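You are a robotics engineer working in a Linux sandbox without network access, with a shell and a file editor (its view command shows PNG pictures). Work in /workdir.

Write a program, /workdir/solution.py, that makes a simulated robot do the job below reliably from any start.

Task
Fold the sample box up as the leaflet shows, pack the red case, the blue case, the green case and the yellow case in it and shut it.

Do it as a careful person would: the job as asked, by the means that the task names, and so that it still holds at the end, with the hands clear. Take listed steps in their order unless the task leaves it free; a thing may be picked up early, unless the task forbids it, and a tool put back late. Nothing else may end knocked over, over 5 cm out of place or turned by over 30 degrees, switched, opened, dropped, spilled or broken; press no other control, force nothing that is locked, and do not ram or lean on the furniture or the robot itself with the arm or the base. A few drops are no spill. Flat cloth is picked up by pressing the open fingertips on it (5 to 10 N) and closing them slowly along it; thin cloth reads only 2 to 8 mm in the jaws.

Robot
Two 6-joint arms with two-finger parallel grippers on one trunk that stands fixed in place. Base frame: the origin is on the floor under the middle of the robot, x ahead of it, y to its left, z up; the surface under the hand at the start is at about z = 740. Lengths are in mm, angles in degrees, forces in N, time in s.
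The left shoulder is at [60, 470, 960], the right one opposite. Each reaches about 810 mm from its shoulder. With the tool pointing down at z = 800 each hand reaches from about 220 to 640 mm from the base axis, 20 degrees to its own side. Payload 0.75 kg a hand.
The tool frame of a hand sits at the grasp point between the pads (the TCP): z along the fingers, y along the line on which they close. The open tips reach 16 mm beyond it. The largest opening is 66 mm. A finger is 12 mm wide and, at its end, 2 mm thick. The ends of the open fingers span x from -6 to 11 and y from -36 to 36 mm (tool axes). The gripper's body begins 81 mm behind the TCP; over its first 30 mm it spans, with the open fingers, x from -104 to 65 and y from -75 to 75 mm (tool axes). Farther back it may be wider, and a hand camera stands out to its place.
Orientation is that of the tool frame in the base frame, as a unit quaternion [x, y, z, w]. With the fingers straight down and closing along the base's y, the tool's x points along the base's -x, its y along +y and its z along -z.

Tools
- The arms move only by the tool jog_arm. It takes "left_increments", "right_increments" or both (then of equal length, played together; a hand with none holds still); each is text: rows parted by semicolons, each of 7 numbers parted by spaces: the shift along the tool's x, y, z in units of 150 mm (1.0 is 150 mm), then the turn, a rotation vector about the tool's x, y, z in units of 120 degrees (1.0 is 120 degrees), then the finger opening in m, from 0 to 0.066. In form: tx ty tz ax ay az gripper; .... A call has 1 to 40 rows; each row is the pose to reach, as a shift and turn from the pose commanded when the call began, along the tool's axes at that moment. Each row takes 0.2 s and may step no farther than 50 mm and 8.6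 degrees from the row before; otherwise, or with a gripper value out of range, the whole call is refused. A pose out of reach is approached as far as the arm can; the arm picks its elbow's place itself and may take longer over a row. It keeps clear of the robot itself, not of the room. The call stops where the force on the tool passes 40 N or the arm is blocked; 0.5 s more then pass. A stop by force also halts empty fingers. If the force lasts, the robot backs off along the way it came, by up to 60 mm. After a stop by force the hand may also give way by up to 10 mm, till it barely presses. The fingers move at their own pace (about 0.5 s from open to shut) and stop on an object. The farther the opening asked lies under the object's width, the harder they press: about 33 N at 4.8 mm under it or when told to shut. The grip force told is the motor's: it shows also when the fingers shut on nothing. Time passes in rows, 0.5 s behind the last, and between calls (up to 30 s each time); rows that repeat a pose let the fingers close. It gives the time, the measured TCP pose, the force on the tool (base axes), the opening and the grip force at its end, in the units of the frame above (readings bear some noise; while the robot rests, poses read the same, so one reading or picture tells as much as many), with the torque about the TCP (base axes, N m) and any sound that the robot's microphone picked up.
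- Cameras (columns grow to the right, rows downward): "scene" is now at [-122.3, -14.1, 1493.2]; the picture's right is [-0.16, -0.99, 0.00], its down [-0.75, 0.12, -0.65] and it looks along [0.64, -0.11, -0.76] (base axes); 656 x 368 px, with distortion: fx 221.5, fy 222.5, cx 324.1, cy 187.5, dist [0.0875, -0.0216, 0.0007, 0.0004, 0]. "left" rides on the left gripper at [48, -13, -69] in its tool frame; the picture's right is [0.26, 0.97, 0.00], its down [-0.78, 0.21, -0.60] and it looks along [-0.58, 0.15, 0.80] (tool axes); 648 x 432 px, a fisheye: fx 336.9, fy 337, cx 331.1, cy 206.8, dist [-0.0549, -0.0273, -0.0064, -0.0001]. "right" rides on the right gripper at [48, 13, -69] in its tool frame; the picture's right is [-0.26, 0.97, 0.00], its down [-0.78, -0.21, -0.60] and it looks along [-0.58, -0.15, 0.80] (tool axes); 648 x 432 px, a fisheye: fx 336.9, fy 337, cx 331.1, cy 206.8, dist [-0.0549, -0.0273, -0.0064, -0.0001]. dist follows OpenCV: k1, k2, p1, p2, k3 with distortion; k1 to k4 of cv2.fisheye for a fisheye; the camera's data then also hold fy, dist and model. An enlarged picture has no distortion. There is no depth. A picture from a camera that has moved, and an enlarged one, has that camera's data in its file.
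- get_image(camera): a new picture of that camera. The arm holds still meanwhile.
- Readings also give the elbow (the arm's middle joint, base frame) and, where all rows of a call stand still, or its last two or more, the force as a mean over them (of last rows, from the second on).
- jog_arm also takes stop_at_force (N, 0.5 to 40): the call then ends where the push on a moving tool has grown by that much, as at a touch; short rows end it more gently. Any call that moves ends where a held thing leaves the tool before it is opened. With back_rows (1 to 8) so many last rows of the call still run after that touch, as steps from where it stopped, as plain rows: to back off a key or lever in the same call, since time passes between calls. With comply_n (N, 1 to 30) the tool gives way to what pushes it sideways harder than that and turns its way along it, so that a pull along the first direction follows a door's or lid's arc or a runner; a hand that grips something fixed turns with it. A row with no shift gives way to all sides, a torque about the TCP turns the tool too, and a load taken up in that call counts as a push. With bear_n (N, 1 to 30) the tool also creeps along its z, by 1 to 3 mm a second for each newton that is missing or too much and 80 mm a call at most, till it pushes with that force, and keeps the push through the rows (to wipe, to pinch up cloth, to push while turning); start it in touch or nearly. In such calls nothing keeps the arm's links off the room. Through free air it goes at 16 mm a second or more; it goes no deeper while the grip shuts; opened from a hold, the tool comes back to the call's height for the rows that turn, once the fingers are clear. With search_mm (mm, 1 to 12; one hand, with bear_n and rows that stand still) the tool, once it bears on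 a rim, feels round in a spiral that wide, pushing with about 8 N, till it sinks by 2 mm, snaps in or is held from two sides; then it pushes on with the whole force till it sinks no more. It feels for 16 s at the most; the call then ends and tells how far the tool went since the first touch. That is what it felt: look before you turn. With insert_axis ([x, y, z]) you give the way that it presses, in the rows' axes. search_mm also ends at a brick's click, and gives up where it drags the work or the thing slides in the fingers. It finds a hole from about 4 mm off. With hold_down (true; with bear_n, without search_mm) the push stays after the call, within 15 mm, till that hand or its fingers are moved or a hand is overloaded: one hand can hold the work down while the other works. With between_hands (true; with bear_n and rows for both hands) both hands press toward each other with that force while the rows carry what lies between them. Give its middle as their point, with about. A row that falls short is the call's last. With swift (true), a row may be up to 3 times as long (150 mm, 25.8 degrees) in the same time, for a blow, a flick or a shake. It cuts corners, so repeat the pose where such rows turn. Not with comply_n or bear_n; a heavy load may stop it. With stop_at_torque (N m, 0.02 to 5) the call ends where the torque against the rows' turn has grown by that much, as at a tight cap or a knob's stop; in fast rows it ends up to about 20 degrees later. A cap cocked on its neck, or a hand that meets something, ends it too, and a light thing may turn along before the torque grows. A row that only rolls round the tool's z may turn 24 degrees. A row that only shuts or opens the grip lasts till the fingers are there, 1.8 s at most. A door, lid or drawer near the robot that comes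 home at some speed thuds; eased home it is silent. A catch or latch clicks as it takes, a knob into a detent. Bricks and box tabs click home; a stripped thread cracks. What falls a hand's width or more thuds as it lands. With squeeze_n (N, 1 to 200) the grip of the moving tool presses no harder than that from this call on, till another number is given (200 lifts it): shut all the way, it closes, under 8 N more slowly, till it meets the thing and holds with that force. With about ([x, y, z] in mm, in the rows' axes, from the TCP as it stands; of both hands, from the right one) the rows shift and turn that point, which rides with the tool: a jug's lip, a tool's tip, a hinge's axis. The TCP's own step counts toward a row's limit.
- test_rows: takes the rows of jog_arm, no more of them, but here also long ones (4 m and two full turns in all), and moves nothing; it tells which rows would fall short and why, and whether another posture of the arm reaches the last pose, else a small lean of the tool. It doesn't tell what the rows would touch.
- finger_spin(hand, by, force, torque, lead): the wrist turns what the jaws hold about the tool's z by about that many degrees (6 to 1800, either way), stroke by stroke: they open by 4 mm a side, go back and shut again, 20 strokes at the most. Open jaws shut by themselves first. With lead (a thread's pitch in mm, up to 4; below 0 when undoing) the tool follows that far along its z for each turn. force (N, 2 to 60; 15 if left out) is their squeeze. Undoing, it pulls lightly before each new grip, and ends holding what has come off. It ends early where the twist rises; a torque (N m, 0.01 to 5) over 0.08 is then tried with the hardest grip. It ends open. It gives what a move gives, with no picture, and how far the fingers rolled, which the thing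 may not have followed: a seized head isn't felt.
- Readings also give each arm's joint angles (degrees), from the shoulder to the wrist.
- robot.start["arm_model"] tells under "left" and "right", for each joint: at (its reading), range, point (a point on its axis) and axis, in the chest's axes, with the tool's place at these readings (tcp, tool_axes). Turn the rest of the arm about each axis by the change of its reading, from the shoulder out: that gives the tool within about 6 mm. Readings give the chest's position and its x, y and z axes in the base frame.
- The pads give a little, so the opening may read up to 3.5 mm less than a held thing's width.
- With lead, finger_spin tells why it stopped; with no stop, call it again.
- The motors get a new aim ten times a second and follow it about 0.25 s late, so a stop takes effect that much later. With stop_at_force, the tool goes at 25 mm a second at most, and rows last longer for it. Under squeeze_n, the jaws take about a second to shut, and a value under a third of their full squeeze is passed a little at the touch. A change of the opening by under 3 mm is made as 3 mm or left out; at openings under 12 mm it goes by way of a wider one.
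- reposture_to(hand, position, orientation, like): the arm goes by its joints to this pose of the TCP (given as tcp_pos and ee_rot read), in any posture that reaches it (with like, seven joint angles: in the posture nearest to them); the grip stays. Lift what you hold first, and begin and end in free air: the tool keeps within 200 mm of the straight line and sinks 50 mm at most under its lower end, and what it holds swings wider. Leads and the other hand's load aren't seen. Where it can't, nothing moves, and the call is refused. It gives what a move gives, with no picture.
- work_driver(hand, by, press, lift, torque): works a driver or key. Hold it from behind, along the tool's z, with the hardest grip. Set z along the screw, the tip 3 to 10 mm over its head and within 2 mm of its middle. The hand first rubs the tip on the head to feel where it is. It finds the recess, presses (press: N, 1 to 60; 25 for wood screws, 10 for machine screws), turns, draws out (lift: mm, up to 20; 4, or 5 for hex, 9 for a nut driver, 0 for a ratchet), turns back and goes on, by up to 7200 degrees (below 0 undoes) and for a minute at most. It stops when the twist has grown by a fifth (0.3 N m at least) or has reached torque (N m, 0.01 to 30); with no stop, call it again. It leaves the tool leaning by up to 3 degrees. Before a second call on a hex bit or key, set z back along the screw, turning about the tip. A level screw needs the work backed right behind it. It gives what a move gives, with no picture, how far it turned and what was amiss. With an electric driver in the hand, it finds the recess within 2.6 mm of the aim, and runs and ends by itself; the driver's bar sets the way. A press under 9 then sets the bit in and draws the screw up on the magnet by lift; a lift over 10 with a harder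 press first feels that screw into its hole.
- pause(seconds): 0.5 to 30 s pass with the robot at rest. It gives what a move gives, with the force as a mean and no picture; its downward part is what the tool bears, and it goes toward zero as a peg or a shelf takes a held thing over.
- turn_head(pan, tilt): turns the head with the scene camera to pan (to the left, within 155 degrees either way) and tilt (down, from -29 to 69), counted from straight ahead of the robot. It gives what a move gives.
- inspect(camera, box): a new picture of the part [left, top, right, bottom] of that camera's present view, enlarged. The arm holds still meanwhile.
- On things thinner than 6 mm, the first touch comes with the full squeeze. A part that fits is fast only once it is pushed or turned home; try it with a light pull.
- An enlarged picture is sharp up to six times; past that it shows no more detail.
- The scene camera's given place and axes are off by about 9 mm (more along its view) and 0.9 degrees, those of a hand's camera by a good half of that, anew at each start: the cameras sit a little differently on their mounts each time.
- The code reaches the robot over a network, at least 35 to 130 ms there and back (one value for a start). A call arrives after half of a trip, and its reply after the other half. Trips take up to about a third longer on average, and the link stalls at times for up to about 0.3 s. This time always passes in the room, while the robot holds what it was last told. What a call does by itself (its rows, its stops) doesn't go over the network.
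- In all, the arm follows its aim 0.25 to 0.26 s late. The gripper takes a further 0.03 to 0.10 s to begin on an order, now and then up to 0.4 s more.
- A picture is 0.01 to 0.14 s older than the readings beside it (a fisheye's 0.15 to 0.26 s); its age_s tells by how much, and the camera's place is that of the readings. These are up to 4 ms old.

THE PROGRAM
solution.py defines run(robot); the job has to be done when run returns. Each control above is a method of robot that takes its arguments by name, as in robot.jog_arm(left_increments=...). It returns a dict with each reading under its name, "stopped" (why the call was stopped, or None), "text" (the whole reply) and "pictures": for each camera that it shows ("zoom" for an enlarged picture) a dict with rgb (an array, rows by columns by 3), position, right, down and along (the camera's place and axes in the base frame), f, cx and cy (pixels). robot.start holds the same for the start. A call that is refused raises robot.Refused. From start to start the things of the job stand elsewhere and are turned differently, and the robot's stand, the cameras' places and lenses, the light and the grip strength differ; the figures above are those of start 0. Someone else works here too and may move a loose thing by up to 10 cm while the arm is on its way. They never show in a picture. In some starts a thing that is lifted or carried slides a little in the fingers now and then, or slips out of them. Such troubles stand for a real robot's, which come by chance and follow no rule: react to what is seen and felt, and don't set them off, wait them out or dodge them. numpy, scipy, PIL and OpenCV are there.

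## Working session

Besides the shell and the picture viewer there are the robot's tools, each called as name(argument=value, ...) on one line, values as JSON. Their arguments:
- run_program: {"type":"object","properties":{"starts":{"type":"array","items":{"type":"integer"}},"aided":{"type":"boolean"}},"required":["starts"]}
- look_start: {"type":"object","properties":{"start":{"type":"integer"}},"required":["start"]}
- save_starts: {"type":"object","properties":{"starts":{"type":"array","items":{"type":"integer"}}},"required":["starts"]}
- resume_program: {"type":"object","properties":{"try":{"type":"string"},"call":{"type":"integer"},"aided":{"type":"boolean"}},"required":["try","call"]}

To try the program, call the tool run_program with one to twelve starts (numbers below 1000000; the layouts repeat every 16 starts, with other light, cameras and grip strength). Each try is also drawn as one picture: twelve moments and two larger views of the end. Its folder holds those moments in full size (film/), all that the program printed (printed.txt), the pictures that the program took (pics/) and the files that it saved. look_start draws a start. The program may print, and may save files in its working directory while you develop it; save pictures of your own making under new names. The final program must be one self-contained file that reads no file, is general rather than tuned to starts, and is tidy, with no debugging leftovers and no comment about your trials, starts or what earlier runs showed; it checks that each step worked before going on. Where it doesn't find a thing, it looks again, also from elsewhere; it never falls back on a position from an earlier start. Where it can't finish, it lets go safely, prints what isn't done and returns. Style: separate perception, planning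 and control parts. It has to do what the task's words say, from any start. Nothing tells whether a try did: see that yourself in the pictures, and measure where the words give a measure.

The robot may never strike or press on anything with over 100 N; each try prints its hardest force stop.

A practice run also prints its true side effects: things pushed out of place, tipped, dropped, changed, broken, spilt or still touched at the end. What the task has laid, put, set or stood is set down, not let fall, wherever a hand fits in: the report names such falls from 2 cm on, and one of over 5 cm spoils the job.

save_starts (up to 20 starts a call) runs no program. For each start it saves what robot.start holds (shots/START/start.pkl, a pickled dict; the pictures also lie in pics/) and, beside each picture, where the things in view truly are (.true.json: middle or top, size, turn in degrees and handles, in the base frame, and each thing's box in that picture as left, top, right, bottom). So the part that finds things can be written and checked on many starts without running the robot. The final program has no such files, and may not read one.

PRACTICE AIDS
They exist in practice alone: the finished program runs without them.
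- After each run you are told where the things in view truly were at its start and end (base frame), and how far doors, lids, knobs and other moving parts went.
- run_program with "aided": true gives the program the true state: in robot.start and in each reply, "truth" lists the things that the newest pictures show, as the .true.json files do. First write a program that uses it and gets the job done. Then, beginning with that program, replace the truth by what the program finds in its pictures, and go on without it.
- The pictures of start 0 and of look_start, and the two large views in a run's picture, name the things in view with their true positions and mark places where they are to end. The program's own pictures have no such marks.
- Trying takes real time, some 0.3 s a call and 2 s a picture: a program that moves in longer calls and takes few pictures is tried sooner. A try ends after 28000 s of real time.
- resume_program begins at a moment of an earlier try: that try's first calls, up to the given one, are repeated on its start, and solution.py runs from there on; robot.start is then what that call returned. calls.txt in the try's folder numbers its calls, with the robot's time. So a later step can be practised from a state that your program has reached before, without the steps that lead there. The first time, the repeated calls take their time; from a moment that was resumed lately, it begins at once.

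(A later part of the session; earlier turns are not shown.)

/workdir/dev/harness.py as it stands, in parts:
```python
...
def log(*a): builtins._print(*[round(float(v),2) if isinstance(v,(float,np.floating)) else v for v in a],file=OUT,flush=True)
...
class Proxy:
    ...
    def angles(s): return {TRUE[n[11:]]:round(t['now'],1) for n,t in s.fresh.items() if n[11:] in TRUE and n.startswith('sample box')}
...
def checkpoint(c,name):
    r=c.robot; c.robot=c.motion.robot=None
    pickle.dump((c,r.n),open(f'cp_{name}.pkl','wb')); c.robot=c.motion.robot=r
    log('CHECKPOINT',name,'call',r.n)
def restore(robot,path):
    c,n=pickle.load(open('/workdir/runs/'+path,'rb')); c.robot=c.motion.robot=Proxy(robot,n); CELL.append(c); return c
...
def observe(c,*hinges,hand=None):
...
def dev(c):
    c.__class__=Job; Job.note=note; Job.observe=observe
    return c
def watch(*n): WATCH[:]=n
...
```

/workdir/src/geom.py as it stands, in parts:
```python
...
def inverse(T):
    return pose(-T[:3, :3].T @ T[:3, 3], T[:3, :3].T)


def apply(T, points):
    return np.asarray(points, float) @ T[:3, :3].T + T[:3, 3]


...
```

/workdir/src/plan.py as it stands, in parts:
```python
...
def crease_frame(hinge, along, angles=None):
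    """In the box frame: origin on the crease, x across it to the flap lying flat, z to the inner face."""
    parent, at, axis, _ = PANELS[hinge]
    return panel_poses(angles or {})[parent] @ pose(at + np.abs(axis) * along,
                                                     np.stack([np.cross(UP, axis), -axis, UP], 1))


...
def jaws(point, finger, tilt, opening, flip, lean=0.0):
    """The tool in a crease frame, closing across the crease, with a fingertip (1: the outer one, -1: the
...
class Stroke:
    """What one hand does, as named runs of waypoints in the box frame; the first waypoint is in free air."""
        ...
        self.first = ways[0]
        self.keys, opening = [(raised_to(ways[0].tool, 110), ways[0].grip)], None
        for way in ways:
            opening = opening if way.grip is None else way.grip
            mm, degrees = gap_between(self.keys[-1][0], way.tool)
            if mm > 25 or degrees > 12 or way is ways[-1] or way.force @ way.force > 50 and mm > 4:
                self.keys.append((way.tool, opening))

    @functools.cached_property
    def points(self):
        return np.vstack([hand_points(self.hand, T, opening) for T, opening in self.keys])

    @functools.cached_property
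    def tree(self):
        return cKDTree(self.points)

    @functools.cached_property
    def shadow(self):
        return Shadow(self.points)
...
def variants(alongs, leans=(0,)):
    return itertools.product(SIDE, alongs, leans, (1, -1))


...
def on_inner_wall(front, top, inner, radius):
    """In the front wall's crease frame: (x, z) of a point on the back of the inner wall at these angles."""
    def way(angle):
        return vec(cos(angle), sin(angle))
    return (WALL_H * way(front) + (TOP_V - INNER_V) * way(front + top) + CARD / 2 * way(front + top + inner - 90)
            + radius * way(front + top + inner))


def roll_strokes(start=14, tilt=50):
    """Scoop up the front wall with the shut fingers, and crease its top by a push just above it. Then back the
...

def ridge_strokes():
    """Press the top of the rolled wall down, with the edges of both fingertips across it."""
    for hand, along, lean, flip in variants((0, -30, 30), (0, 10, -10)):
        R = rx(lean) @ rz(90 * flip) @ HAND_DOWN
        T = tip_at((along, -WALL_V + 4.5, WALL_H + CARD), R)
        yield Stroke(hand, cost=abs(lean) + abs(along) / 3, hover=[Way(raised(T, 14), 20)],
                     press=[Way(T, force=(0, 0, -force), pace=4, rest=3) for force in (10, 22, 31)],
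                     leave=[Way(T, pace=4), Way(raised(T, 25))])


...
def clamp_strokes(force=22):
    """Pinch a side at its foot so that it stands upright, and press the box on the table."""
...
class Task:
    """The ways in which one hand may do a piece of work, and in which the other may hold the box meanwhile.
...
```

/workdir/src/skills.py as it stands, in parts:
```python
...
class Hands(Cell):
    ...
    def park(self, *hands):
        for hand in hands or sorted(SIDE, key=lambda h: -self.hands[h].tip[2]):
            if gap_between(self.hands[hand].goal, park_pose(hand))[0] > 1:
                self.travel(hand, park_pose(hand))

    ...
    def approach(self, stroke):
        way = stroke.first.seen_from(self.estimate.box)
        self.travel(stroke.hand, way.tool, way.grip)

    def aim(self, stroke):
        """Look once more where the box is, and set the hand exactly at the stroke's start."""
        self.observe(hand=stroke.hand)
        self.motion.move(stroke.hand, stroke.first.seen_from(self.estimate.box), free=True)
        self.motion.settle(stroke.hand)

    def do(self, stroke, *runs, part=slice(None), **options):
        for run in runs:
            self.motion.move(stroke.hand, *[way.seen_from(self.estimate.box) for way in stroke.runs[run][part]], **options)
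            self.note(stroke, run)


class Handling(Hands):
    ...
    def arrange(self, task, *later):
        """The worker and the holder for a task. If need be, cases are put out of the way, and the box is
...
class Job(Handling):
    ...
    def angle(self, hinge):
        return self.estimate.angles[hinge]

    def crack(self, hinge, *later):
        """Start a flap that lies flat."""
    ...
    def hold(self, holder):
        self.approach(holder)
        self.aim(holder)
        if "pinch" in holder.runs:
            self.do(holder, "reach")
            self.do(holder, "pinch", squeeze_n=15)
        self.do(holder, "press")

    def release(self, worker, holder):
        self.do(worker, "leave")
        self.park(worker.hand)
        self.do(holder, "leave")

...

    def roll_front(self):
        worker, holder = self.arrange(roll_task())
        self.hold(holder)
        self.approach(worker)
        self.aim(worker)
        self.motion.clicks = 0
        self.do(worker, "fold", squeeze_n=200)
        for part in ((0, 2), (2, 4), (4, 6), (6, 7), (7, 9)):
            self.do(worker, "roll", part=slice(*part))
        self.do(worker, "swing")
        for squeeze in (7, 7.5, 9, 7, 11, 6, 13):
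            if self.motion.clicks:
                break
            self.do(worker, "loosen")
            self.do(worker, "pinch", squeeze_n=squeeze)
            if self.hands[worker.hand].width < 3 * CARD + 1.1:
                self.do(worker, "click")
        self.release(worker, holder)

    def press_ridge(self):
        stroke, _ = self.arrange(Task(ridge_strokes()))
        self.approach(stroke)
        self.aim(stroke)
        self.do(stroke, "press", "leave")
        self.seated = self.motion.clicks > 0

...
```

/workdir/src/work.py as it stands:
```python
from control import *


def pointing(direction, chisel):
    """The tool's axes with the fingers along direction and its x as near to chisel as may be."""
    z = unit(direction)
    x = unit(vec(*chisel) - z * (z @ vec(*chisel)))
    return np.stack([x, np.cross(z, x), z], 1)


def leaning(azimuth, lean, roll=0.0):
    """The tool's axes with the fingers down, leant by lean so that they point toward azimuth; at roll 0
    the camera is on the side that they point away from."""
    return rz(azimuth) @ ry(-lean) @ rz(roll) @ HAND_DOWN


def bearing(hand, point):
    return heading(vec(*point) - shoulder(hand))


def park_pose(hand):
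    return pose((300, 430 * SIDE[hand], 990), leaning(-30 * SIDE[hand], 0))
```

```bash
cd /workdir; grep -n "def on_inner_wall" -A52 src_old/plan.py; ls runs | tail -15; cat dev/log.sh; cat dev/brief.py
```

```text
183:def on_inner_wall(front, top, inner, from_end):
184-    """In the front wall's crease frame: (x, z) of a point on the back of the inner wall at these angles."""
185-    def way(angle):
186-        return vec(cos(angle), sin(angle))
187-    return (WALL_H * way(front) + (TOP_V - INNER_V) * way(front + top) + CARD / 2 * way(front + top + inner - 90)
188-            + (INNER_V - INNER_END_V - from_end) * way(front + top + inner))
189-
190-
191-def roll_strokes(start=16, tilt=50):
192-    """Scoop up the front wall with the upper finger and roll its inner wall over, while the lower finger
193-    backs it from outside; the jaws end shut on the foot of both."""
194-    ramp = vec(sin(tilt - 24), cos(tilt - 24))
195-    for hand, along, lean, flip in variants((0,), (0, 15, -15)):
196-        def upper(point, opening, push=0.0):
197-            return Way(jaws(point, -1, -tilt, opening, flip, lean), opening, (-push, 0, 0), pace=6)
198-
199-        def both(top, inner, radius, slope, slack):
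200-            point = on_inner_wall(90, top, inner, INNER_V - INNER_END_V - radius)
201-            opening = (CARD / 2 + slack - point[0]) / cos(slope)
202-            push = ry(-90 - top - inner) @ vec(0.3, 0, 1) * 290 / (radius + 8)
203-            return Way(jaws(point, -1, -slope, opening, flip, lean), opening, push, pace=3)
204-        end = on_inner_wall(0, 1, start, 0)
205-        scoop = [upper(on_inner_wall(*angles, 0) - grip * ramp, 0, 1.5) for angles, grip in
206-                 (((0, 1, start), end[1] - 1), ((6, 5, 22), 13), ((14, 10, 28), 15), ((30, 10, 30), 16))]
207-        rise = [upper(on_inner_wall(front, 10, 28, from_end), opening, 2.5)
208-                for front, from_end, opening in ((45, 14, 0), (60, 20, 0), (74, 29, 10), (86, 35, 20))]
209-        roll = [both(*state) for state in ((10, 24, 8, 50, 4), (28, 25, 8.5, 48, 4), (45, 26, 9, 42, 3), (62, 27, 10, 35, 3),
210-                                           (78, 28, 11, 28, 3), (96, 30, 12, 20, 3), (97, 42, 20, 14, 3), (97, 52, 29, 8, 3),
211-                                           (97, 58, 36, 3, 3))]
212-        home = jaws((-8, 10), -1, 0, 9.5, flip, lean)
213-        yield Stroke(hand, crease_frame("front", along), cost=abs(lean),
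214-                     hover=[upper((end[0] + 8, 11), 0)],
215-                     fold=[upper((end[0] + 8, 1.5), 0)] + scoop + rise, roll=roll,
216-                     shut=[Way(home, 0, pace=2, rest=3)],
217-                     leave=[Way(home, 40, rest=1), Way(raised(home, 50), pace=12)])
218-
219-
220-def lift_strokes(flap, angle=30):
221-    """Pinch the standing lid flap and raise the lid by it, so that the back wall stays off the table."""
222-    for hand, along, lean, flip in variants((0, -45, 45), (0, 15, -15)):
223-        def at(back, opening, up=0.0):
224-            frame = crease_frame("flap", along, {"back": back})
225-            point = (ry(-flap) @ (20 + up, 0, -opening / 2))[::2]
226-            T = frame @ jaws(point, 1, flap - 90, opening, flip, lean)
227-            return inverse(crease_frame("flap", along)) @ T
228-        yield Stroke(hand, crease_frame("flap", along), cost=abs(lean) + abs(along) / 9,
229-                     hover=[Way(at(0, 36, 26), 36)],
230-                     pinch=[Way(at(0, 36), pace=10), Way(at(0, CARD), 0, rest=3)],
231-                     lift=[Way(at(a, CARD), pace=12) for a in (angle / 3, angle / 1.5, angle, angle / 1.5, angle * 0.42)],
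232-                     leave=[Way(at(angle * 0.42, 30), 30, rest=1), Way(at(angle * 0.42, 30, 35))])
233-
234-
235-def behind_lid(back, lid, radius):
071_start1
071_start12
071_start2
071_start5
071_start9
072_start10
073_start10
074_start10
075_start10
076_start0
076_start1
076_start2
076_start5
077_start0
078_start0
d=$(ls -d /workdir/runs/*/ | tail -${1:-1}); for r in $d; do echo $r; cat ${r}out.txt | cut -c1-200 | grep -v "leave\|^ *~\|CHECK"; cp ${r}sheet.png /workdir/s.png 2>/dev/null; done
import sys,glob,re
for d in sorted(glob.glob('/workdir/runs/*/'))[-int(sys.argv[1]):]:
    out=[]
    for l in open(d+'out.txt'):
        l=l.strip()
        if l.startswith('=='): out.append('\n'+l[3:].split(' t ')[0]+':')
        elif l.startswith('sync'):
            x=l.split('tilt ')[1]; out.append('['+(x[2:] if x.startswith('0') else 'TILT'+x)+']')
        elif l.startswith('slid'): out.append('slide'+l[-7]+re.sub(r' +',',',l[7:l.index(']')+1]))
        elif l.startswith('grip'): out.append(' '.join(l.split()[1:4]))
        elif 'click' in l.split(']')[-1]: out.append('CLICK')
        elif l.startswith(('STOP','skip','geom.','lid short','(','[')) or 'Error' in l: out.append(l[:140])
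        elif l.startswith('CHECKPOINT'): out.append('#'+l.split()[-1])
    print(d[14:],' '.join(out).replace('[] ',''))
```

```bash
cd /workdir; for r in 076_start0 076_start1 076_start2 076_start5; do echo "#### $r"; sed -n '/== front t/,$p' runs/$r/out.txt | cut -c1-200 | head -42; done
```

```text
#### 076_start0
== front t 574.5
   r press tip [23.2 -1.2  0.2] off [ 2.9 -1.2  0.2] F [ 1.7 -1.8 33. ] w 55.1 7.1  
   r tilt tip [17.1 -1.1 17.3] off [ 3.5 -1.1  1.5] F [ 5.8 -6.7 27.9] w 51.9 7.7  
   r leave tip [23.3  0.5 14.6] off [ 0.5  0.5 -0.8] F [-1.4  1.3 -1.7] w 65.8 0.0  
sync [346. -13.  12.] tilt 0 top:10
   r press tip [24.5 -1.2  0.1] off [ 4.2 -1.2  0.1] F [ 2.2 -2.6 26. ] w 53.6 0.5  
   r tilt tip [18.  -1.3 16.6] off [ 4.4 -1.3  0.8] F [ 7.4 -5.9 27.2] w 49.6 7.9  
   r leave tip [23.3  1.  15.8] off [0.5 1.  0.4] F [-1.3  2.  -1.3] w 65.8 0.1  
sync [348. -11.  13.] tilt 0 top:16 inner:3
   grip red right 40.0 [ 0.6 -1.1 -0.8]
   put 40.0 [-1.7  0.4 -1.1] [-2.2  0.6  9.5]
sync [348. -11.  13.] tilt 0 
   l reach tip [7.7 0.9 4.8] off [-2.2  0.9 -2.5] F [-1.5  2.   1.6] w 36.0 0.1  
   l pinch tip [-1.8  0.2  6.7] off [-1.7  0.2  0.2] F [ 0.8 -2.  -0.4] w 2.0 25.8  
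   l press tip [-1.9  0.5  6.4] off [-1.8  0.5  2.5] F [-1.3  0.6 23.3] w 2.3 17.3  
   r fold tip [ 5.3  2.6 53.2] off [-0.8  2.6  2.5] F [ 2.6 -2.4  3.6] w 20.3 0.1  
   r roll tip [-11.1  -4.3  53.6] off [-9.3 -4.3  4.4] F [12.6 -7.9 17.5] w 21.5 0.0  
   r roll tip [-13.2  -4.1  51.7] off [-7.5 -4.1  8.9] F [  9.3 -10.6  28. ] w 22.0 0.1  
   r roll tip [-14.7  -3.8  48.9] off [-8.3 -3.8 14.3] F [  1.8 -12.   28. ] w 22.3 0.0  
   r roll tip [-16.1  -3.2  47.2] off [-7.9 -3.2 20.2] F [  6.2 -16.1  31.5] w 24.9 0.0  
   STOP stopped in row 4 (right hand): the force on the tool passed its limit at 41 N (the readings are from after the stop); the commanded pose is now the measured one
sync [333.  26.  12.] tilt 0 front:52 top:39 inner:4 side+:82 be+:84 side-:81
   l reach tip [7.1 2.1 4.5] off [-2.8  2.1 -2.8] F [-1.3  2.1  1.6] w 36.0 0.1  
   l pinch tip [-1.3 -1.1  7.3] off [-1.2 -1.1  0.8] F [ 1.7 -3.3 -0.9] w 2.0 32.7  
   l press tip [-1.6 -0.7  7.3] off [-1.5 -0.7  3.5] F [-1.1 -1.4 21.3] w 2.3 17.5  
   r fold tip [ 1.6  0.5 56. ] off [-4.5  0.5  5.4] F [ 3.  -4.5  7.2] w 19.4 0.0  
   r roll tip [-15.1  -5.3  57.8] off [-13.3  -5.3   8.6] F [ 8.  -3.6 15.9] w 20.3 0.1  
   r roll tip [-18.   -4.6  55.7] off [-12.2  -4.6  13. ] F [ 8.5 -8.7 28.4] w 22.9 0.0  
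   r roll tip [-19.6  -4.4  52.8] off [-13.2  -4.4  18.2] F [ 0.8 -9.6 28.7] w 22.9 0.2  
   r roll tip [-21.1  -4.4  51.6] off [-12.8  -4.4  24.6] F [  4.4 -13.5  30.9] w 24.9 0.0  
   STOP stopped in row 5 (right hand): the force on the tool passed its limit at 41 N (the readings are from after the stop); the commanded pose is now the measured one
sync [319.  69.  13.] tilt 0 front:52 top:41 inner:4
   l reach tip [10.7  0.6  6.1] off [ 0.8  0.6 -1.3] F [-1.   1.1  0.4] w 35.7 0.0  
   l pinch tip [-0.1  0.4  6. ] off [ 0.1  0.4 -0.4] F [ 1.9 -1.2 -0.3] w 2.0 33.3  
   l press tip [-0.8  0.3  5.2] off [-0.6  0.3  1.3] F [-2.3  4.4 22.5] w 2.0 18.1  
   r fold tip [-0.2 -0.7 56. ] off [-6.3 -0.7  5.4] F [ 3.9 -4.1  9.1] w 19.1 0.0  
   r roll tip [-12.6  -3.4  57. ] off [-10.7  -3.4   7.8] F [11.  -3.  17.1] w 21.2 0.1  
   r roll tip [-15.5  -3.3  54.8] off [-9.8 -3.3 12.1] F [ 5.8 -7.2 24.4] w 22.3 0.0  
   r roll tip [-17.   -3.1  51.9] off [-10.6  -3.1  17.4] F [ 2.2 -9.9 27.1] w 22.6 0.0  
   r roll tip [-18.5  -2.7  50.6] off [-10.3  -2.7  23.7] F [  5.6 -12.5  28.5] w 24.6 0.0  
   STOP stopped in row 7 (right hand): the force on the tool passed its limit at 40 N (the readings are from after the stop); the commanded pose is now the measured one
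sync [308. 107.  14.] tilt 0 front:52 top:43 inner:4
#### 076_start1
== front t 644.1
   r press tip [23.  -1.3  0. ] off [ 2.7 -1.3  0. ] F [-1.  -1.2 27.3] w 55.6 7.3  
   r tilt tip [15.1 -0.6 17.1] off [ 1.5 -0.6  1.3] F [ 9.1 -3.5 27.3] w 52.4 7.5  
   r leave tip [23.1  0.4 16.4] off [0.3 0.4 1. ] F [-2.7 -0.2 -1. ] w 65.6 0.1  
sync [371.   1. -16.] tilt 0 top:10
   l reach tip [9.8 1.3 7. ] off [-0.   1.3 -0.4] F [ 1.5 -0.6  1.4] w 35.6 0.0  
   l pinch tip [-1.4  0.3  6.7] off [-1.2  0.3  0.2] F [ 1.6 -0.6  1.4] w 1.8 33.1  
   l press tip [-1.2  0.3  5.7] off [-1.1  0.3  1.8] F [-0.9  0.8 19.1] w 2.2 17.5  
   r fold tip [ 5.8  1.9 52.7] off [-0.3  1.9  2.1] F [ 3.8 -0.4  2.2] w 20.2 0.1  
   r roll tip [-7.6 -3.2 52.9] off [-5.7 -3.2  3.7] F [ 4.8 -0.1  5.6] w 22.4 0.9  
   r roll tip [-8.6 -2.4 45. ] off [-2.9 -2.4  2.3] F [ 0.   0.2 11.5] w 26.8 3.5  
   r roll tip [-5.5 -2.3 39.1] off [ 0.9 -2.3  4.6] F [ 2.  -2.7 19.5] w 24.0 2.1  
   r roll tip [-10.   -0.8  35.3] off [-1.8 -0.8  8.3] F [ 1.8 -4.1 16.7] w 27.0 1.1  
   r roll tip [-9.7  1.1 14. ] off [-0.3  1.1  2.5] F [-2.5 -0.2  6.1] w 27.2 2.4  
   r swing tip [-6.9  0.5 16.4] off [-4.7  0.5  5.1] F [-4.9  1.9  0.5] w 8.6 21.1  
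   r loosen tip [-3.5  1.1 11.7] off [ 0.5  1.1 -0.3] F [-2.8  0.8 -1.5] w 26.2 0.1  
   r pinch tip [-5.9 -0.8 12.4] off [-1.9 -0.8  0.4] F [-4.2  1.6 -0.1] w 10.0 8.3  
   r loosen tip [-5.8 -0.8 12.7] off [-1.8 -0.8  0.7] F [ 0.1 -0.8  0.5] w 26.4 1.1  
   r pinch tip [-6.3 -1.4 12.7] off [-2.3 -1.4  0.7] F [ 0.8 -0.9  0.5] w 13.2 7.4  
   r loosen tip [-5.5 -1.6 12.3] off [-1.5 -1.6  0.3] F [ 0.4 -1.2  1.1] w 26.4 1.4  
   r pinch tip [-6.1 -1.1 13.1] off [-2.1 -1.1  1.1] F [-4.3  1.1 -0.2] w 13.6 7.8  
   r loosen tip [-6.3 -0.7 13.7] off [-2.3 -0.7  1.7] F [ 1.2 -1.   1.8] w 26.8 0.4  
   r pinch tip [-5.4 -1.8 12.4] off [-1.4 -1.8  0.4] F [-2.6 -1.3  2. ] w 14.6 4.1  
   r loosen tip [-4.5 -1.8 11.8] off [-0.5 -1.8 -0.2] F [-1.9 -1.   1.4] w 25.8 0.4  
   r pinch tip [-4.7 -1.8 11.6] off [-0.7 -1.8 -0.4] F [-2.2 -1.   5.7] w 14.0 8.6  
   r loosen tip [-3.7 -1.3 12.5] off [ 0.3 -1.3  0.5] F [-4.1  0.7 -1.8] w 26.2 0.9  
   r pinch tip [-5.2 -0.  12.2] off [-1.2 -0.   0.2] F [ 4.1 -2.8  3.5] w 14.8 5.6  
   r loosen tip [-5.6  0.6 13.2] off [-1.6  0.6  1.2] F [-5.3  1.4 -1.9] w 26.0 0.8  
   r pinch tip [-4.2  0.5 12.2] off [-0.2  0.5  0.2] F [-1.3 -0.4  6.4] w 12.8 10.6  
   r leave tip [-3.1  0.2 62.4] off [0.9 0.2 0.4] F [-0.3  0.  -1.3] w 26.4 0.1  
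   l leave tip [ 1.8  0.3 56.5] off [-0.1  0.3  1.5] F [-0.4  0.2 -1.8] w 20.2 0.2  
sync [371.   2. -16.] tilt 0 front:51 top:54 inner:58 side+:84 side-:83 be-:84
   l reach tip [ 7.2 -1.5  6.2] off [-2.6 -1.5 -1.1] F [ 1.  -1.2  1.5] w 36.2 0.0  
   l pinch tip [-2.2 -0.5  5.9] off [-2.  -0.5 -0.6] F [ 0.7 -0.9  0.6] w 2.0 24.0  
   l press tip [-2.4 -0.2  5.2] off [-2.2 -0.2  1.3] F [-2.  -0.4 18.6] w 2.0 16.8  
   r fold tip [ 2.2 -0.2 56.1] off [-3.8 -0.2  5.4] F [ 2.5 -1.3  4. ] w 20.0 0.0  
   r roll tip [-10.7  -8.4  54.1] off [-8.9 -8.4  4.9] F [ 2.4 -1.2  4.6] w 21.6 0.1  
   r roll tip [-15.   -7.2  52.6] off [-9.3 -7.2  9.9] F [ 0.8 -2.8 18.5] w 22.2 0.1  
   r roll tip [-17.8  -7.7  50.4] off [-11.4  -7.7  15.9] F [-1.4 -5.6 23.6] w 23.2 0.1  
   r roll tip [-19.6  -7.5  49.3] off [-11.3  -7.5  22.3] F [ 2.4 -7.4 28. ] w 25.6 0.0  
   STOP stopped in row 7 (right hand): the force on the tool passed its limit at 40 N (the readings are from after the stop); the commanded pose is now the measured one
sync [372.   4. -16.] tilt 0 front:49 top:54 inner:59 fe+:84 side-:87
#### 076_start2
== front t 581.8
   r press tip [27.2  0.4 -0.6] off [ 6.9  0.4 -0.6] F [ 1.3 -3.7 31.4] w 53.0 0.1  
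   r tilt tip [20.5  0.1 15.6] off [ 6.8  0.1 -0.2] F [ 6.6 -5.4 26.6] w 49.8 4.1  
   r leave tip [26.4  5.1 16.5] off [3.6 5.1 1.1] F [-2.1  2.3 -1. ] w 65.8 0.0  
sync [380. -20.   8.] tilt 0 top:4 inner:7
   grip red right 40.0 [-0.3  1.2  0.4]
   put 40.0 [-2.1  0.5 -0.7] [-0.7 -0.1  6.8]
sync [380. -20.   8.] tilt 0 
   l reach tip [ 9.  -2.9  7. ] off [-0.9 -2.9 -0.4] F [-1.   2.4  0.1] w 36.2 0.0  
   l pinch tip [-1.1 -2.4  7.9] off [-0.9 -2.4  1.5] F [ 2.5 -2.9 -0.8] w 2.0 33.1  
   l press tip [-1.1 -1.9  7.4] off [-0.9 -1.9  3.6] F [-0.1  0.2 22.7] w 2.2 17.3  
   r fold tip [ 6.3  1.4 52.1] off [0.2 1.4 1.4] F [ 3.1 -1.2  1.1] w 20.2 0.0  
   r roll tip [-9.4 -6.5 49.4] off [-7.6 -6.5  0.2] F [ 7.7 -0.7  6.8] w 21.8 0.2  
   r roll tip [-11.6  -6.   43.7] off [-5.9 -6.   1. ] F [ 2.7 -2.1  9.6] w 26.2 2.2  
   r roll tip [-11.2  -6.2  40.1] off [-4.8 -6.2  5.5] F [-0.7 -6.3 17.6] w 24.8 4.2  
   r roll tip [-10.3  -3.5  31.2] off [-2.1 -3.5  4.3] F [-2.3 -5.1 12. ] w 24.5 3.0  
   r roll tip [-10.7   1.4  16.1] off [-1.4  1.4  4.6] F [-2.5 -2.1  6.4] w 28.0 2.2  
   r swing tip [-7.5  2.2 17.7] off [-5.2  2.2  6.4] F [-4.7  5.3 -1.3] w 9.0 17.0  
   r loosen tip [-7.4  0.1 13.5] off [-3.4  0.1  1.5] F [-4.1  2.7 -2.1] w 26.0 1.1  
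   r pinch tip [-7.2 -1.1 12.9] off [-3.2 -1.1  0.9] F [-2.9  2.3  3.9] w 14.2 5.3  
   r loosen tip [-6.7 -1.2 12.6] off [-2.7 -1.2  0.6] F [-0.9 -1.8  0.7] w 26.5 0.5  
   r pinch tip [-6.7 -1.  12.3] off [-2.7 -1.   0.3] F [ 0.3 -3.  -0.2] w 14.0 7.5  
   r loosen tip [-5.9 -0.8 11.9] off [-1.9 -0.8 -0.1] F [-2.5  0.9  0.5] w 26.2 1.1  
   r pinch tip [-6.7 -0.9 12.7] off [-2.7 -0.9  0.7] F [-3.8  3.1  0.1] w 14.0 7.6  
   r loosen tip [-6.9 -0.6 13.2] off [-2.9 -0.6  1.2] F [-0.5 -2.1  2.3] w 26.0 0.8  
   r pinch tip [-6.6 -0.7 12.3] off [-2.6 -0.7  0.3] F [-0.6 -2.5  0.1] w 14.0 7.2  
   r loosen tip [-6.1 -0.8 14.7] off [-2.1 -0.8  2.7] F [-3.8  3.  -1.7] w 26.5 0.6  
   r pinch tip [-6.3 -0.9 14. ] off [-2.3 -0.9  2. ] F [-0.1 -2.5  1.6] w 13.5 9.6  
   r loosen tip [-5.8 -0.6 13.7] off [-1.8 -0.6  1.7] F [ 0.5 -2.2  1.7] w 26.5 0.8  
   r pinch tip [-6.5 -0.4 13.5] off [-2.5 -0.4  1.5] F [-0.6 -2.   3.2] w 14.0 6.1  
   r loosen tip [-5.  -1.3  9.7] off [-1.  -1.3 -2.3] F [-2.3  2.2  1.6] w 26.2 0.7  
   r pinch tip [-6.2 -1.6 11.9] off [-2.2 -1.6 -0.1] F [ 1.2 -2.9  0. ] w 13.5 10.8  
   r leave tip [-2.9  2.7 64.3] off [1.1 2.7 2.3] F [ 0.3  0.2 -1. ] w 26.0 0.0  
   l leave tip [ 1.9 -1.2 55.7] off [ 0.1 -1.2  0.7] F [-0.2  0.2 -1.8] w 20.2 0.1  
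sync [373. -20.   7.] tilt 0 front:51 top:55 inner:57 side+:83 be+:84 side-:84
   l reach tip [10.5 -0.1  7.2] off [ 0.7 -0.1 -0.1] F [-2.1  1.7  0.5] w 36.2 0.1  
   l pinch tip [-1.   0.4  6.9] off [-0.8  0.4  0.4] F [ 2.3 -2.5  0.3] w 2.0 33.2  
   l press tip [-0.6  0.9  6.1] off [-0.4  0.9  2.2] F [-1.9  4.6 24.8] w 2.2 17.1  
   r fold tip [ 0.1 -1.  56.5] off [-5.9 -1.   5.9] F [ 2.3 -3.6  7.3] w 19.5 0.1  
   r roll tip [-22.5 -14.6  54.3] off [-20.7 -14.6   5.1] F [ 1.7 -1.6  7.7] w 21.0 0.2  
   r roll tip [-25.7 -14.7  52. ] off [-20.  -14.7   9.3] F [ 0.2 -7.2 16.4] w 23.0 0.1  
   r roll tip [-27.6 -14.3  49.3] off [-21.2 -14.3  14.7] F [ -4.5 -12.1  24. ] w 22.5 0.1  
#### 076_start5
== front t 642.8
   r press tip [23.2 -3.5 -5.2] off [ 2.9 -3.5 -5.2] F [ 0.1  0.7 22.9] w 55.2 6.8  
   r tilt tip [16.3 -4.7 12.1] off [ 2.7 -4.7 -3.7] F [ 6.  -8.9 24.9] w 52.2 7.5  
   r leave tip [25.6  1.4 15.3] off [ 2.8  1.4 -0.1] F [-1.4  1.9 -1.3] w 65.7 0.1  
sync [387. -38.  10.] tilt 0 top:10
   r press tip [22.7 -4.7 -5.1] off [ 2.4 -4.7 -5.2] F [-1.8 -0.3 23.6] w 53.4 1.6  
   r tilt tip [16.4 -6.  11.2] off [ 2.8 -6.  -4.6] F [ 5.4 -7.4 26.1] w 49.2 7.7  
   r leave tip [25.5  1.  16.9] off [2.7 1.  1.5] F [-1.4  2.9 -1.4] w 66.0 0.0  
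sync [390. -38.  11.] tilt 0 top:16
   l reach tip [11.8 -0.5  7.6] off [ 1.9 -0.5  0.3] F [-1.5  2.6  0.6] w 36.3 0.0  
   l pinch tip [-0.4 -1.1  8. ] off [-0.3 -1.1  1.5] F [ 2.2 -2.3  0.3] w 2.1 32.7  
   l press tip [-0.8 -1.4  7.5] off [-0.6 -1.4  3.6] F [-1.1  1.  19.3] w 2.1 17.1  
   r fold tip [ 4.3  1.7 53.9] off [-1.8  1.7  3.2] F [ 1.4 -2.5  4.1] w 20.7 0.5  
   r roll tip [-14.1  -5.4  55.6] off [-12.3  -5.4   6.4] F [ 9.6 -4.  15.7] w 20.4 0.2  
   r roll tip [-18.   -4.2  53.3] off [-12.2  -4.2  10.5] F [ 4.6 -7.  25.5] w 23.1 0.1  
   r roll tip [-9.1 -4.2 46.7] off [-2.7 -4.2 12.2] F [  7.  -12.4  29. ] w 24.6 0.1  
   r roll tip [ 2.4  0.2 38.4] off [10.6  0.2 11.5] F [ 10.3 -16.3  27.6] w 26.1 2.5  
   STOP stopped in row 4 (right hand): the force on the tool passed its limit at 40 N (the readings are from after the stop); the commanded pose is now the measured one
sync [395. -19.  11.] tilt 0 front:50 top:57 inner:4 side+:82 be+:88 side-:80
   l reach tip [10.6 -1.2  7.6] off [ 0.8 -1.2  0.2] F [-1.6  1.2  0.6] w 36.3 0.1  
   l pinch tip [-1.  -1.3  9. ] off [-0.9 -1.3  2.6] F [ 2.2 -3.1 -0.3] w 1.8 30.8  
   l press tip [-2.2 -0.8  8.2] off [-2.1 -0.8  4.3] F [-3.   2.6 23. ] w 2.1 17.2  
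   r fold tip [ 1.9 -1.8 53.1] off [-4.1 -1.8  2.5] F [ 2.6 -3.8  4.6] w 19.8 0.0  
   r roll tip [-23.3 -11.2  53.2] off [-21.4 -11.2   4. ] F [ 1.5 -0.3  7.1] w 20.7 0.2  
   r roll tip [-24.1 -11.3  48.4] off [-18.4 -11.3   5.7] F [-0.3 -5.1 18.5] w 22.8 0.0  
   r roll tip [-25.1 -11.1  44.9] off [-18.7 -11.1  10.3] F [-5.1 -8.9 20.9] w 22.5 0.2  
   r roll tip [-26.  -10.8  43.8] off [-17.8 -10.8  16.8] F [ -2.  -14.7  26.4] w 24.3 0.0  
   STOP stopped in row 7 (right hand): the force on the tool passed its limit at 42 N (the readings are from after the stop); the commanded pose is now the measured one
sync [394.  -4.  11.] tilt 0 front:50 top:57 inner:4
   l reach tip [ 7.6 -0.3  5.6] off [-2.2 -0.3 -1.7] F [-2.1  2.4  1. ] w 35.7 0.1  
   l pinch tip [-1.5 -0.8  7.7] off [-1.4 -0.8  1.3] F [ 1.9 -1.1  0. ] w 1.8 33.0  
   l press tip [-1.5 -1.   7.3] off [-1.3 -1.   3.4] F [-1.6  0.6 19.4] w 2.1 16.4  
   r fold tip [ 2.6 -1.6 53.4] off [-3.4 -1.6  2.8] F [ 1.5 -4.4  4.2] w 19.8 0.0  
   r roll tip [-22.1 -12.1  52.9] off [-20.3 -12.1   3.7] F [0.9 0.1 7.2] w 20.7 0.0  
   r roll tip [-22.9 -12.4  48.7] off [-17.2 -12.4   6. ] F [ 1.9 -6.4 19.7] w 23.1 0.1  
   r roll tip [-24.  -12.3  45.2] off [-17.6 -12.3  10.6] F [-3.7 -9.6 22.2] w 22.8 0.0  
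   r roll tip [-25.2 -12.   43.9] off [-17. -12.  17.] F [ -0.  -14.1  25. ] w 24.9 0.0  
   r roll tip [-27.1  -7.   41.4] off [-17.8  -7.   29.9] F [  5.2 -20.4  34. ] w 28.2 0.1  
   r swing tip [-30.2  -4.7  40.3] off [-27.9  -4.7  29.1] F [-6.6 -0.8 13.4] w 7.2 4.7  
   r loosen tip [-34.1  -4.2  40.9] off [-30.1  -4.2  28.9] F [-7.5  1.3 13.6] w 24.9 0.0  
   r pinch tip [-21.9  -3.3  33.6] off [-17.9  -3.3  21.6] F [-2.5 -4.5 20.9] w 0.0 25.6  
   r click tip [-18.4 -11.2   3.9] off [-14.4 -11.2  -8.1] F [-11.8   3.4  13.1] w 0.0 24.7  
```

```bash
cd /workdir; cp -r src src_078; python3 - <<'E'
import re
s=open('src/plan.py').read()
a=s.index('def roll_strokes'); b=s.index('def ridge_strokes')
new='''def roll_strokes(front, top, inner, radius=32):
    """Stand the front wall up, from the table or from where it has sprung back to. Back it with the outer
    finger and roll the inner wall over with the other; pinch both walls at their foot, and drag the inner
    one down till its tabs click in."""
    for hand, along, lean, flip in variants((0,), (0, 15, -15)):
        def shut(point, push=0.0):
            return Way(jaws(point, -1, -50, 0, flip, lean), 0, (-push, 0, 0), 6)

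        def both(angles, off=0.0, torque=0.0, pace=6):
            wall, total = angles[0], sum(angles)
            slope = np.interp(total, (160, 180, 202, 225, 243), (50, 35, 18, 6, 0))
            point = on_inner_wall(*angles, radius + max(total - 225, 0) / 6) + off * vec(sin(total), -cos(total))
            opening = np.clip((CARD / 2 + off - point @ (sin(wall), -cos(wall))) / sin(wall + slope), 0, 64)
            push = ry(-total) @ (0, 0, torque / radius)
            return Way(jaws(point, -1, -slope, opening, flip, lean), opening, np.minimum(push, (-2, 0, 0)) * (torque > 0), pace)

        def astride(x, z, slope, opening, squeeze=0.0, **how):
            return Way(jaws((x, z), -1, slope, opening, flip, lean), opening - squeeze, **how)
        if front < 20:
            end = on_inner_wall(0, 1, 14, INNER_H)
            hover, rest = shut((end[0] + 8, 11)), (12, 20)
            stand = [shut((end[0] + 8, 1.5))] + [
                shut(on_inner_wall(*angles, INNER_H) - grip * vec(sin(26), cos(26)), 1.5) for angles, grip in
                (((0, 1, 14), end[1] - 1), ((6, 5, 22), 13), ((14, 10, 28), 15), ((30, 10, 30), 16))]
            stand += [both((a, 12, 24), 0, 80) for a in (45, 60, 75)]
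        else:
            hover, rest = both((front, top, inner), 14), (top, inner)
            stand = [both((a, top, inner), 0, 80) for a in np.linspace(front, 90, 4)[:-1]]
        states = [(90, *rest)] + [(90, *state) for state in ((30, 15), (45, 15), (60, 15), (75, 15), (92, 20), (97, 38), (97, 56))
                                  if sum(state) > sum(rest) + 8]
        yield Stroke(hand, crease_frame("front", along), cost=abs(lean), hover=[hover], stand=stand,
                     roll=[both(state, 0, 200 if k else 100, 4) for k, state in enumerate(states)],
                     swing=[astride(x, 12 + 0.12 * (x + 23.5), slope, 3.5 - x, squeeze, pace=1.5)
                            for x, slope, squeeze in ((-23.5, 4, 0), (-18, 7, 6), (-13, 7, 6), (-8, 4, 6))],
                     pinch=[astride(-8.5, 16, 0, 8.6, 8.6, pace=2, rest=2)],
                     click=[astride(-8.5, z, 0, 8.6, 8.6, force=(0, 0, -force), pace=1, rest=2)
                            for z, force in ((16, 10), (14, 20), (10, 26))],
                     leave=[astride(-8.5, 12, 0, 8.6, 8.6, rest=1), astride(-17, 12, 0, 26, rest=2), astride(-17, 62, 0, 26, pace=12)])


'''
s=s[:a]+new+s[b:]
s=s.replace('''@functools.cache
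def roll_task():
    return Task(roll_strokes(), clamp_strokes(), gap=14.5)''','''@functools.cache
def roll_task(front=0, top=0, inner=0):
    return Task(roll_strokes(front, top, inner), clamp_strokes(), gap=14.5)''')
open('src/plan.py','w').write(s)
s=open('src/skills.py').read()
a=s.index('    def roll_front'); b=s.index('    def press_ridge')
s=s[:a]+'''    def roll_front(self):
        sprung = [round(self.angle(hinge)) for hinge in ("front", "top", "inner")]
        worker, holder = self.arrange(roll_task(*sprung) if sprung[0] > 20 else roll_task())
        self.hold(holder)
        self.approach(worker)
        self.aim(worker)
        self.motion.clicks = 0
        self.do(worker, "stand", squeeze_n=200)
        for k in range(len(worker.runs["roll"])):
            self.do(worker, "roll", part=slice(k, k + 1))
        self.do(worker, "swing", "pinch")
        for k in range(3):
            self.do(worker, "click", part=slice(k, k + 1), squeeze_n=12)
        self.release(worker, holder)

'''+s[b:]
open('src/skills.py','w').write(s)
E
cat dev/r5.py; cat dev/r6.py; python3 - <<'E'
import sys; sys.path.insert(0,'/workdir/src')
from plan import *
np.set_printoptions(precision=1,suppress=True)
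for st in ((0,0,0),(51,55,58),(52,40,4)):
    s=next(roll_strokes(*st)); C=inverse(s.frame); print(st)
    for n,r in s.runs.items():
        for w in r:
            T=C@w.tool; g=w.grip
            print(' ',n,apply(T,TIP+(0,-g/2,0))[::2],apply(T,TIP+(0,g/2,0))[::2],round(g,1),(C[:3,:3]@w.force)[::2])
        if n=='roll': break
E
```

```text
import sys,pickle,glob,os,time; sys.path.insert(0,'/workdir/src')
import skills,work; work.Cell=skills.Cell
from skills import *
np.set_printoptions(precision=0,suppress=True,linewidth=150)
def study(d):
    c,n=pickle.load(open(d+'/cp_end.pkl','rb')); V=pickle.load(open(d+'/views.pkl','rb')); est=c.estimate
    pic=V['table']; cam=est.camera('scene',pic); clear=clear_view(pic,cam,c.solids(),2)
    cases={col:find_case(pic,cam,c.gains['scene'],col,clear) for col in CASE_SPOTS}
    known=[c.corners([n]) for n in PANELS]+[apply(T,block((-23,23),(-23,23),(0,20))) for T in cases.values()]
    room=Room(find_obstacles(pic,cam,clear,known),cases); box=est.box; A=dict(est.angles); y0=est.x[est.BOX][2]
    out=[d[-8:]+str(est.x[est.BOX])]
    front=[crack_task('top'),roll_task()]; lid=[crack_task("wing-"), crack_task("wing+"), crack_task("flap"), lid_task()]
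    def arrange(name,task,*later):
        nonlocal box
        t=time.time()
        if next(task.choices(box[None],room,4)): return
        try: box,bl=find_place(task,later,box,A,room,y0)
        except Failed as e: out.append(name+' FAIL'); return
        out.append('%s %s %s %.0fs'%(name,vec(*box[:2,3],heading(box[:,0])),''.join(b[0] for b in bl),time.time()-t))
        for b in bl: room.cases.pop(b)
    def flap(h,rest,*later):
        arrange('crack '+h,crack_task(h),sweep_task(h,A),*later); arrange('sweep '+h,sweep_task(h,A),*later); A[h]=rest
    flap('side+',80,crack_task('side-'),*front); flap('side-',80,*front)
    for e in ("back ear+", "back ear-", "front ear+", "front ear-"): arrange(e,ear_task(e,A),*front); A[e]=85
    arrange('top',front[0],front[1]); arrange('roll',front[1]); A.update(front=90,top=90,inner=90); A['side+']=A['side-']=90; arrange('ridge',Task(ridge_strokes()))
    for col in CASE_SPOTS: arrange(col,Task(put_strokes(col,'right' if col in('red','blue') else 'left')),*lid)
    room.cases={}
    flap('wing-',100,*lid[1:]); flap('wing+',100,*lid[2:]); flap('flap',70,*lid[3:])
    clear=keeps_off([{**A,'back':b} for b in (60,96)],[packed_pose(k) for k in CASE_SPOTS]); H=list(hold_strokes([(0,-30),(0,-10)])); scoop=Task(back_strokes(),H,clear)
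    arrange('lift',Task(lift_strokes(70,40),H,clear),scoop,lid_task()); arrange('scoop',scoop,lid_task()); A['back']=40; arrange('lid',lid_task())
    return '; '.join(out)
from multiprocessing import Pool
for r in Pool(6).map(study,sorted(glob.glob('/workdir/runs/071_*'))): print(r)
import sys,pickle,glob,os,time; sys.path.insert(0,'/workdir/src')
from skills import *
np.set_printoptions(precision=0,suppress=True,linewidth=150)
room=Room(np.full((len(MAP_X),len(MAP_Y)),200.),{})
task=roll_task()
box=on_table(371,3,-15)
W=task.margins(task.workers,box[None],room)[:,0]; H=task.margins(task.holders,box[None],room)[:,0]
print(W); print(H)
for w,mw in zip(task.workers,W):
    if mw<0: continue
    print('w',w.hand,w.cost,[round(float(joint_margin(w.hand,box@T))) for T,_ in w.keys])
    for h,mh in zip(task.holders,H):
        if mh<0 or h.hand==w.hand: continue
        held = arm_points(h.hand, box @ h.runs["press"][-1].tool, 0)
        print('   ',h.hand,h.frame[:2,3],round(mh),round(task.apart(w,h),1),min(arms_apart(held, arm_points(w.hand, box @ T, o)) for T,o in w.keys))
for w in task.workers: print(w.hand,[round(float(joint_margin(w.hand,box@T))) for T,_ in w.keys])
(0, 0, 0)
  hover [100.8  11. ] [100.8  11. ] 0 [0. 0.]
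  stand [100.8   1.5] [100.8   1.5] 0 [0. 0.]
  stand [89.   1.9] [89.   1.9] 0 [-1.5  0. ]
  stand [81.8 16.1] [81.8 16.1] 0 [-1.5  0. ]
  stand [70.3 32.5] [70.3 32.5] 0 [-1.5  0. ]
  stand [52.9 51.6] [52.9 51.6] 0 [-1.5  0. ]
  stand [41.9 68.9] [55.1 53.2] 20.5 [-2.5  0. ]
  stand [22.7 77.4] [36.7 60.7] 21.8 [-2.5 -0.3]
  stand [ 1.9 80.6] [17.9 61.5] 25.0 [-2.3 -0.9]
  roll [-17.2  79.5] [ 1.4 57.4] 28.9 [-2.7 -1.7]
  roll [-25.   74.5] [ 1.4 43.1] 41.1 [-4.4 -4.4]
  roll [-31.8  67.1] [ 1.4 27.5] 51.6 [-3.1 -5.4]
  roll [-36.3  58.1] [ 1.4 18.7] 54.6 [-2. -6.]
  roll [-38.5  48.2] [ 1.4 20.3] 48.7 [-2.  -6.2]
  roll [-36.9  34.2] [ 1.4 21.7] 40.3 [-2.  -5.8]
  roll [-30.3  22.6] [ 1.4 19.3] 31.8 [-2.  -4.4]
  roll [-23.8  13.7] [ 1.4 13.7] 25.2 [-2.  -2.8]
(51, 55, 58)
  hover [ 0.  65.1] [38.8 23.5] 56.9 [0. 0.]
  stand [-3.8 51.7] [21.6 24.4] 37.3 [-2.  -2.4]
  stand [-15.4  49.5] [14.6 26.7] 37.6 [-2.  -2.5]
  stand [-26.1  44.7] [ 7.7 27.3] 38.1 [-2.  -2.5]
  roll [-35.5  37.7] [ 1.4 26.1] 38.7 [-2.  -2.9]
  roll [-30.3  22.6] [ 1.4 19.3] 31.8 [-2.  -4.4]
  roll [-23.8  13.7] [ 1.4 13.7] 25.2 [-2.  -2.8]
(52, 40, 4)
  hover [39.5 75.7] [59.8 51.5] 31.5 [0. 0.]
  stand [25.6 74.2] [43.3 53.1] 27.5 [-2.5 -0.3]
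  stand [ 8.7 78. ] [27.7 55.3] 29.6 [-2.4 -0.8]
  stand [-8.6 78. ] [13.1 52.1] 33.9 [-2.1 -1.3]
  roll [-25.5  74.2] [ 1.4 42.1] 41.9 [-2.2 -2.2]
  roll [-31.8  67.1] [ 1.4 27.5] 51.6 [-3.1 -5.4]
  roll [-36.3  58.1] [ 1.4 18.7] 54.6 [-2. -6.]
  roll [-38.5  48.2] [ 1.4 20.3] 48.7 [-2.  -6.2]
  roll [-36.9  34.2] [ 1.4 21.7] 40.3 [-2.  -5.8]
  roll [-30.3  22.6] [ 1.4 19.3] 31.8 [-2.  -4.4]
  roll [-23.8  13.7] [ 1.4 13.7] 25.2 [-2.  -2.8]
```

```bash
cd /workdir; cat >> dev/harness.py <<'E'
def restore_any(robot,name):
    import glob
    for p in sorted(glob.glob(f'/workdir/runs/*/cp_{name}.pkl'),reverse=True):
        try: c,n=pickle.load(open(p,'rb'))
        except Exception: continue
        r=c.motion.reply
        if abs(r['time_s']-robot.start['time_s'])<25 and all(np.abs(np.array(r[h+'_tcp_pos'])-robot.start[h+'_tcp_pos']).max()<.25 for h in SIDE):
            log('restored',p[14:],n); return restore(robot,p[14:])
    raise Exception('no checkpoint')
E
cat > solution.py <<'E'
import sys; sys.path.insert(0,'/workdir/dev')
from harness import *
@guarded
def run(robot):
    c=dev(restore_any(robot,'front_ear-'))
    while c.angle('top')+c.angle('inner')<11:
        c.crack('top',roll_task()); c.park(); c.observe('top','inner')
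    checkpoint(c,'cracked')
    watch('front','top','inner')
    c.roll_front(); c.park(); c.observe('front','top','inner')
E
```

```text
(no output)
```

resume_program(try="076_start0", call=335, aided=true)

```text
start 0: the program ran to its end; ended at 705 s after 97 calls; force stops 0; side effects: none; picture: runs/079_start0/film.png
truly, at the start (base frame, mm): sample box middle [300.0, 25.0, 741.0], turned 32.0 degrees; red case middle [375.0, -298.0, 749.0], turned -1.0 degrees; sample box inside top [299.0, 26.0, 743.0], turned 32.0 degrees; blue case middle [406.0, -189.0, 749.0], turned 119.0 degrees; green case middle [337.0, 344.0, 749.0], turned 80.0 degrees; yellow case middle [562.0, 287.0, 749.0], turned -151.0 degrees; sample box right back ear middle [344.0, 169.0, 741.0], turned to 0.0 degrees (shut 90.0, open 0.0); sample box right lid wing middle [283.0, 246.0, 741.0], turned to 0.0 degrees (shut 90.0, open 0.0); sample box right side middle [397.0, 86.0, 741.0], turned to 0.0 degrees (shut 90.0, open 0.0); sample box wall top middle [367.0, -81.0, 741.0], turned to -0.0 degrees (shut 90.0, open 0.0); sample box inner wall middle [381.0, -103.0, 741.0], turned to 0.0 degrees (shut 90.0, open 0.0); sample box back wall middle [247.0, 109.0, 741.0], turned to -0.0 degrees (shut 90.0, open 0.0); sample box front wall middle [353.0, -59.0, 741.0], turned to -0.0 degrees (shut 90.0, open 0.0); sample box lid middle [197.0, 188.0, 741.0], turned to -0.0 degrees (shut 90.0, open 0.0); sample box left front ear middle [258.0, -122.0, 741.0], turned to -0.0 degrees (shut 90.0, open 0.0); sample box lid flap middle [149.0, 264.0, 741.0], turned to 0.0 degrees (shut 90.0, open 0.0)
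truly, at the end (base frame, mm): sample box middle [341.0, -10.0, 741.0], turned 12.0 degrees; red case middle [375.0, -498.0, 749.0], turned 1.0 degrees; sample box inside top [341.0, -8.0, 743.0], turned 12.0 degrees; blue case middle [375.0, -401.0, 749.0], turned 90.0 degrees; green case middle [337.0, 344.0, 749.0], turned 80.0 degrees; yellow case middle [562.0, 287.0, 749.0], turned -151.0 degrees; sample box lid flap middle [283.0, 267.0, 742.0], turned to 0.5 degrees (shut 90.0, open 0.0); sample box right lid wing middle [403.0, 204.0, 742.0], turned to 0.8 degrees (shut 90.0, open 0.0); sample box lid middle [301.0, 179.0, 742.0], turned to -0.1 degrees (shut 90.0, open 0.0); sample box left lid wing middle [199.0, 161.0, 742.0], turned to 0.8 degrees (shut 90.0, open 0.0); sample box wall top middle [363.0, -112.0, 781.0], turned to 40.7 degrees (shut 90.0, open 0.0); sample box inner wall middle [359.0, -91.0, 791.0], turned to 68.6 degrees (shut 90.0, open 0.0); sample box left front ear middle [292.0, -99.0, 768.0], turned to 82.5 degrees (shut 90.0, open 0.0); sample box front wall middle [360.0, -98.0, 759.0], turned to 52.1 degrees (shut 90.0, open 0.0); sample box back wall middle [321.0, 87.0, 742.0], turned to 0.1 degrees (shut 90.0, open 0.0); sample box right back ear middle [394.0, 78.0, 767.0], turned to 85.3 degrees (shut 90.0, open 0.0)
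truly, parts that move: sample box right back ear turns from 90 (shut) to 0 (open) degrees: 0 at the start, 0 to 90.7 on the way, 85.3 at the end; sample box right lid wing turns from 90 (shut) to 0 (open) degrees: 0 at the start, 0 to 0.9 on the way, 0.8 at the end; sample box right side turns from 90 (shut) to 0 (open) degrees: 0 at the start, 0 to 92 on the way, 81.5 at the end; sample box wall top turns from 90 (shut) to 0 (open) degrees: -0 at the start, -0 to 71.6 on the way, 40.7 at the end; sample box inner wall turns from 90 (shut) to 0 (open) degrees: 0 at the start, 0 to 117.6 on the way, 68.6 at the end; sample box back wall turns from 90 (shut) to 0 (open) degrees: -0 at the start, -0 to 0.2 on the way, 0.1 at the end; sample box front wall turns from 90 (shut) to 0 (open) degrees: -0 at the start, -0.2 to 90.7 on the way, 52.1 at the end; sample box lid turns from 90 (shut) to 0 (open) degrees: -0 at the start, -0.2 to -0 on the way, -0.1 at the end
```

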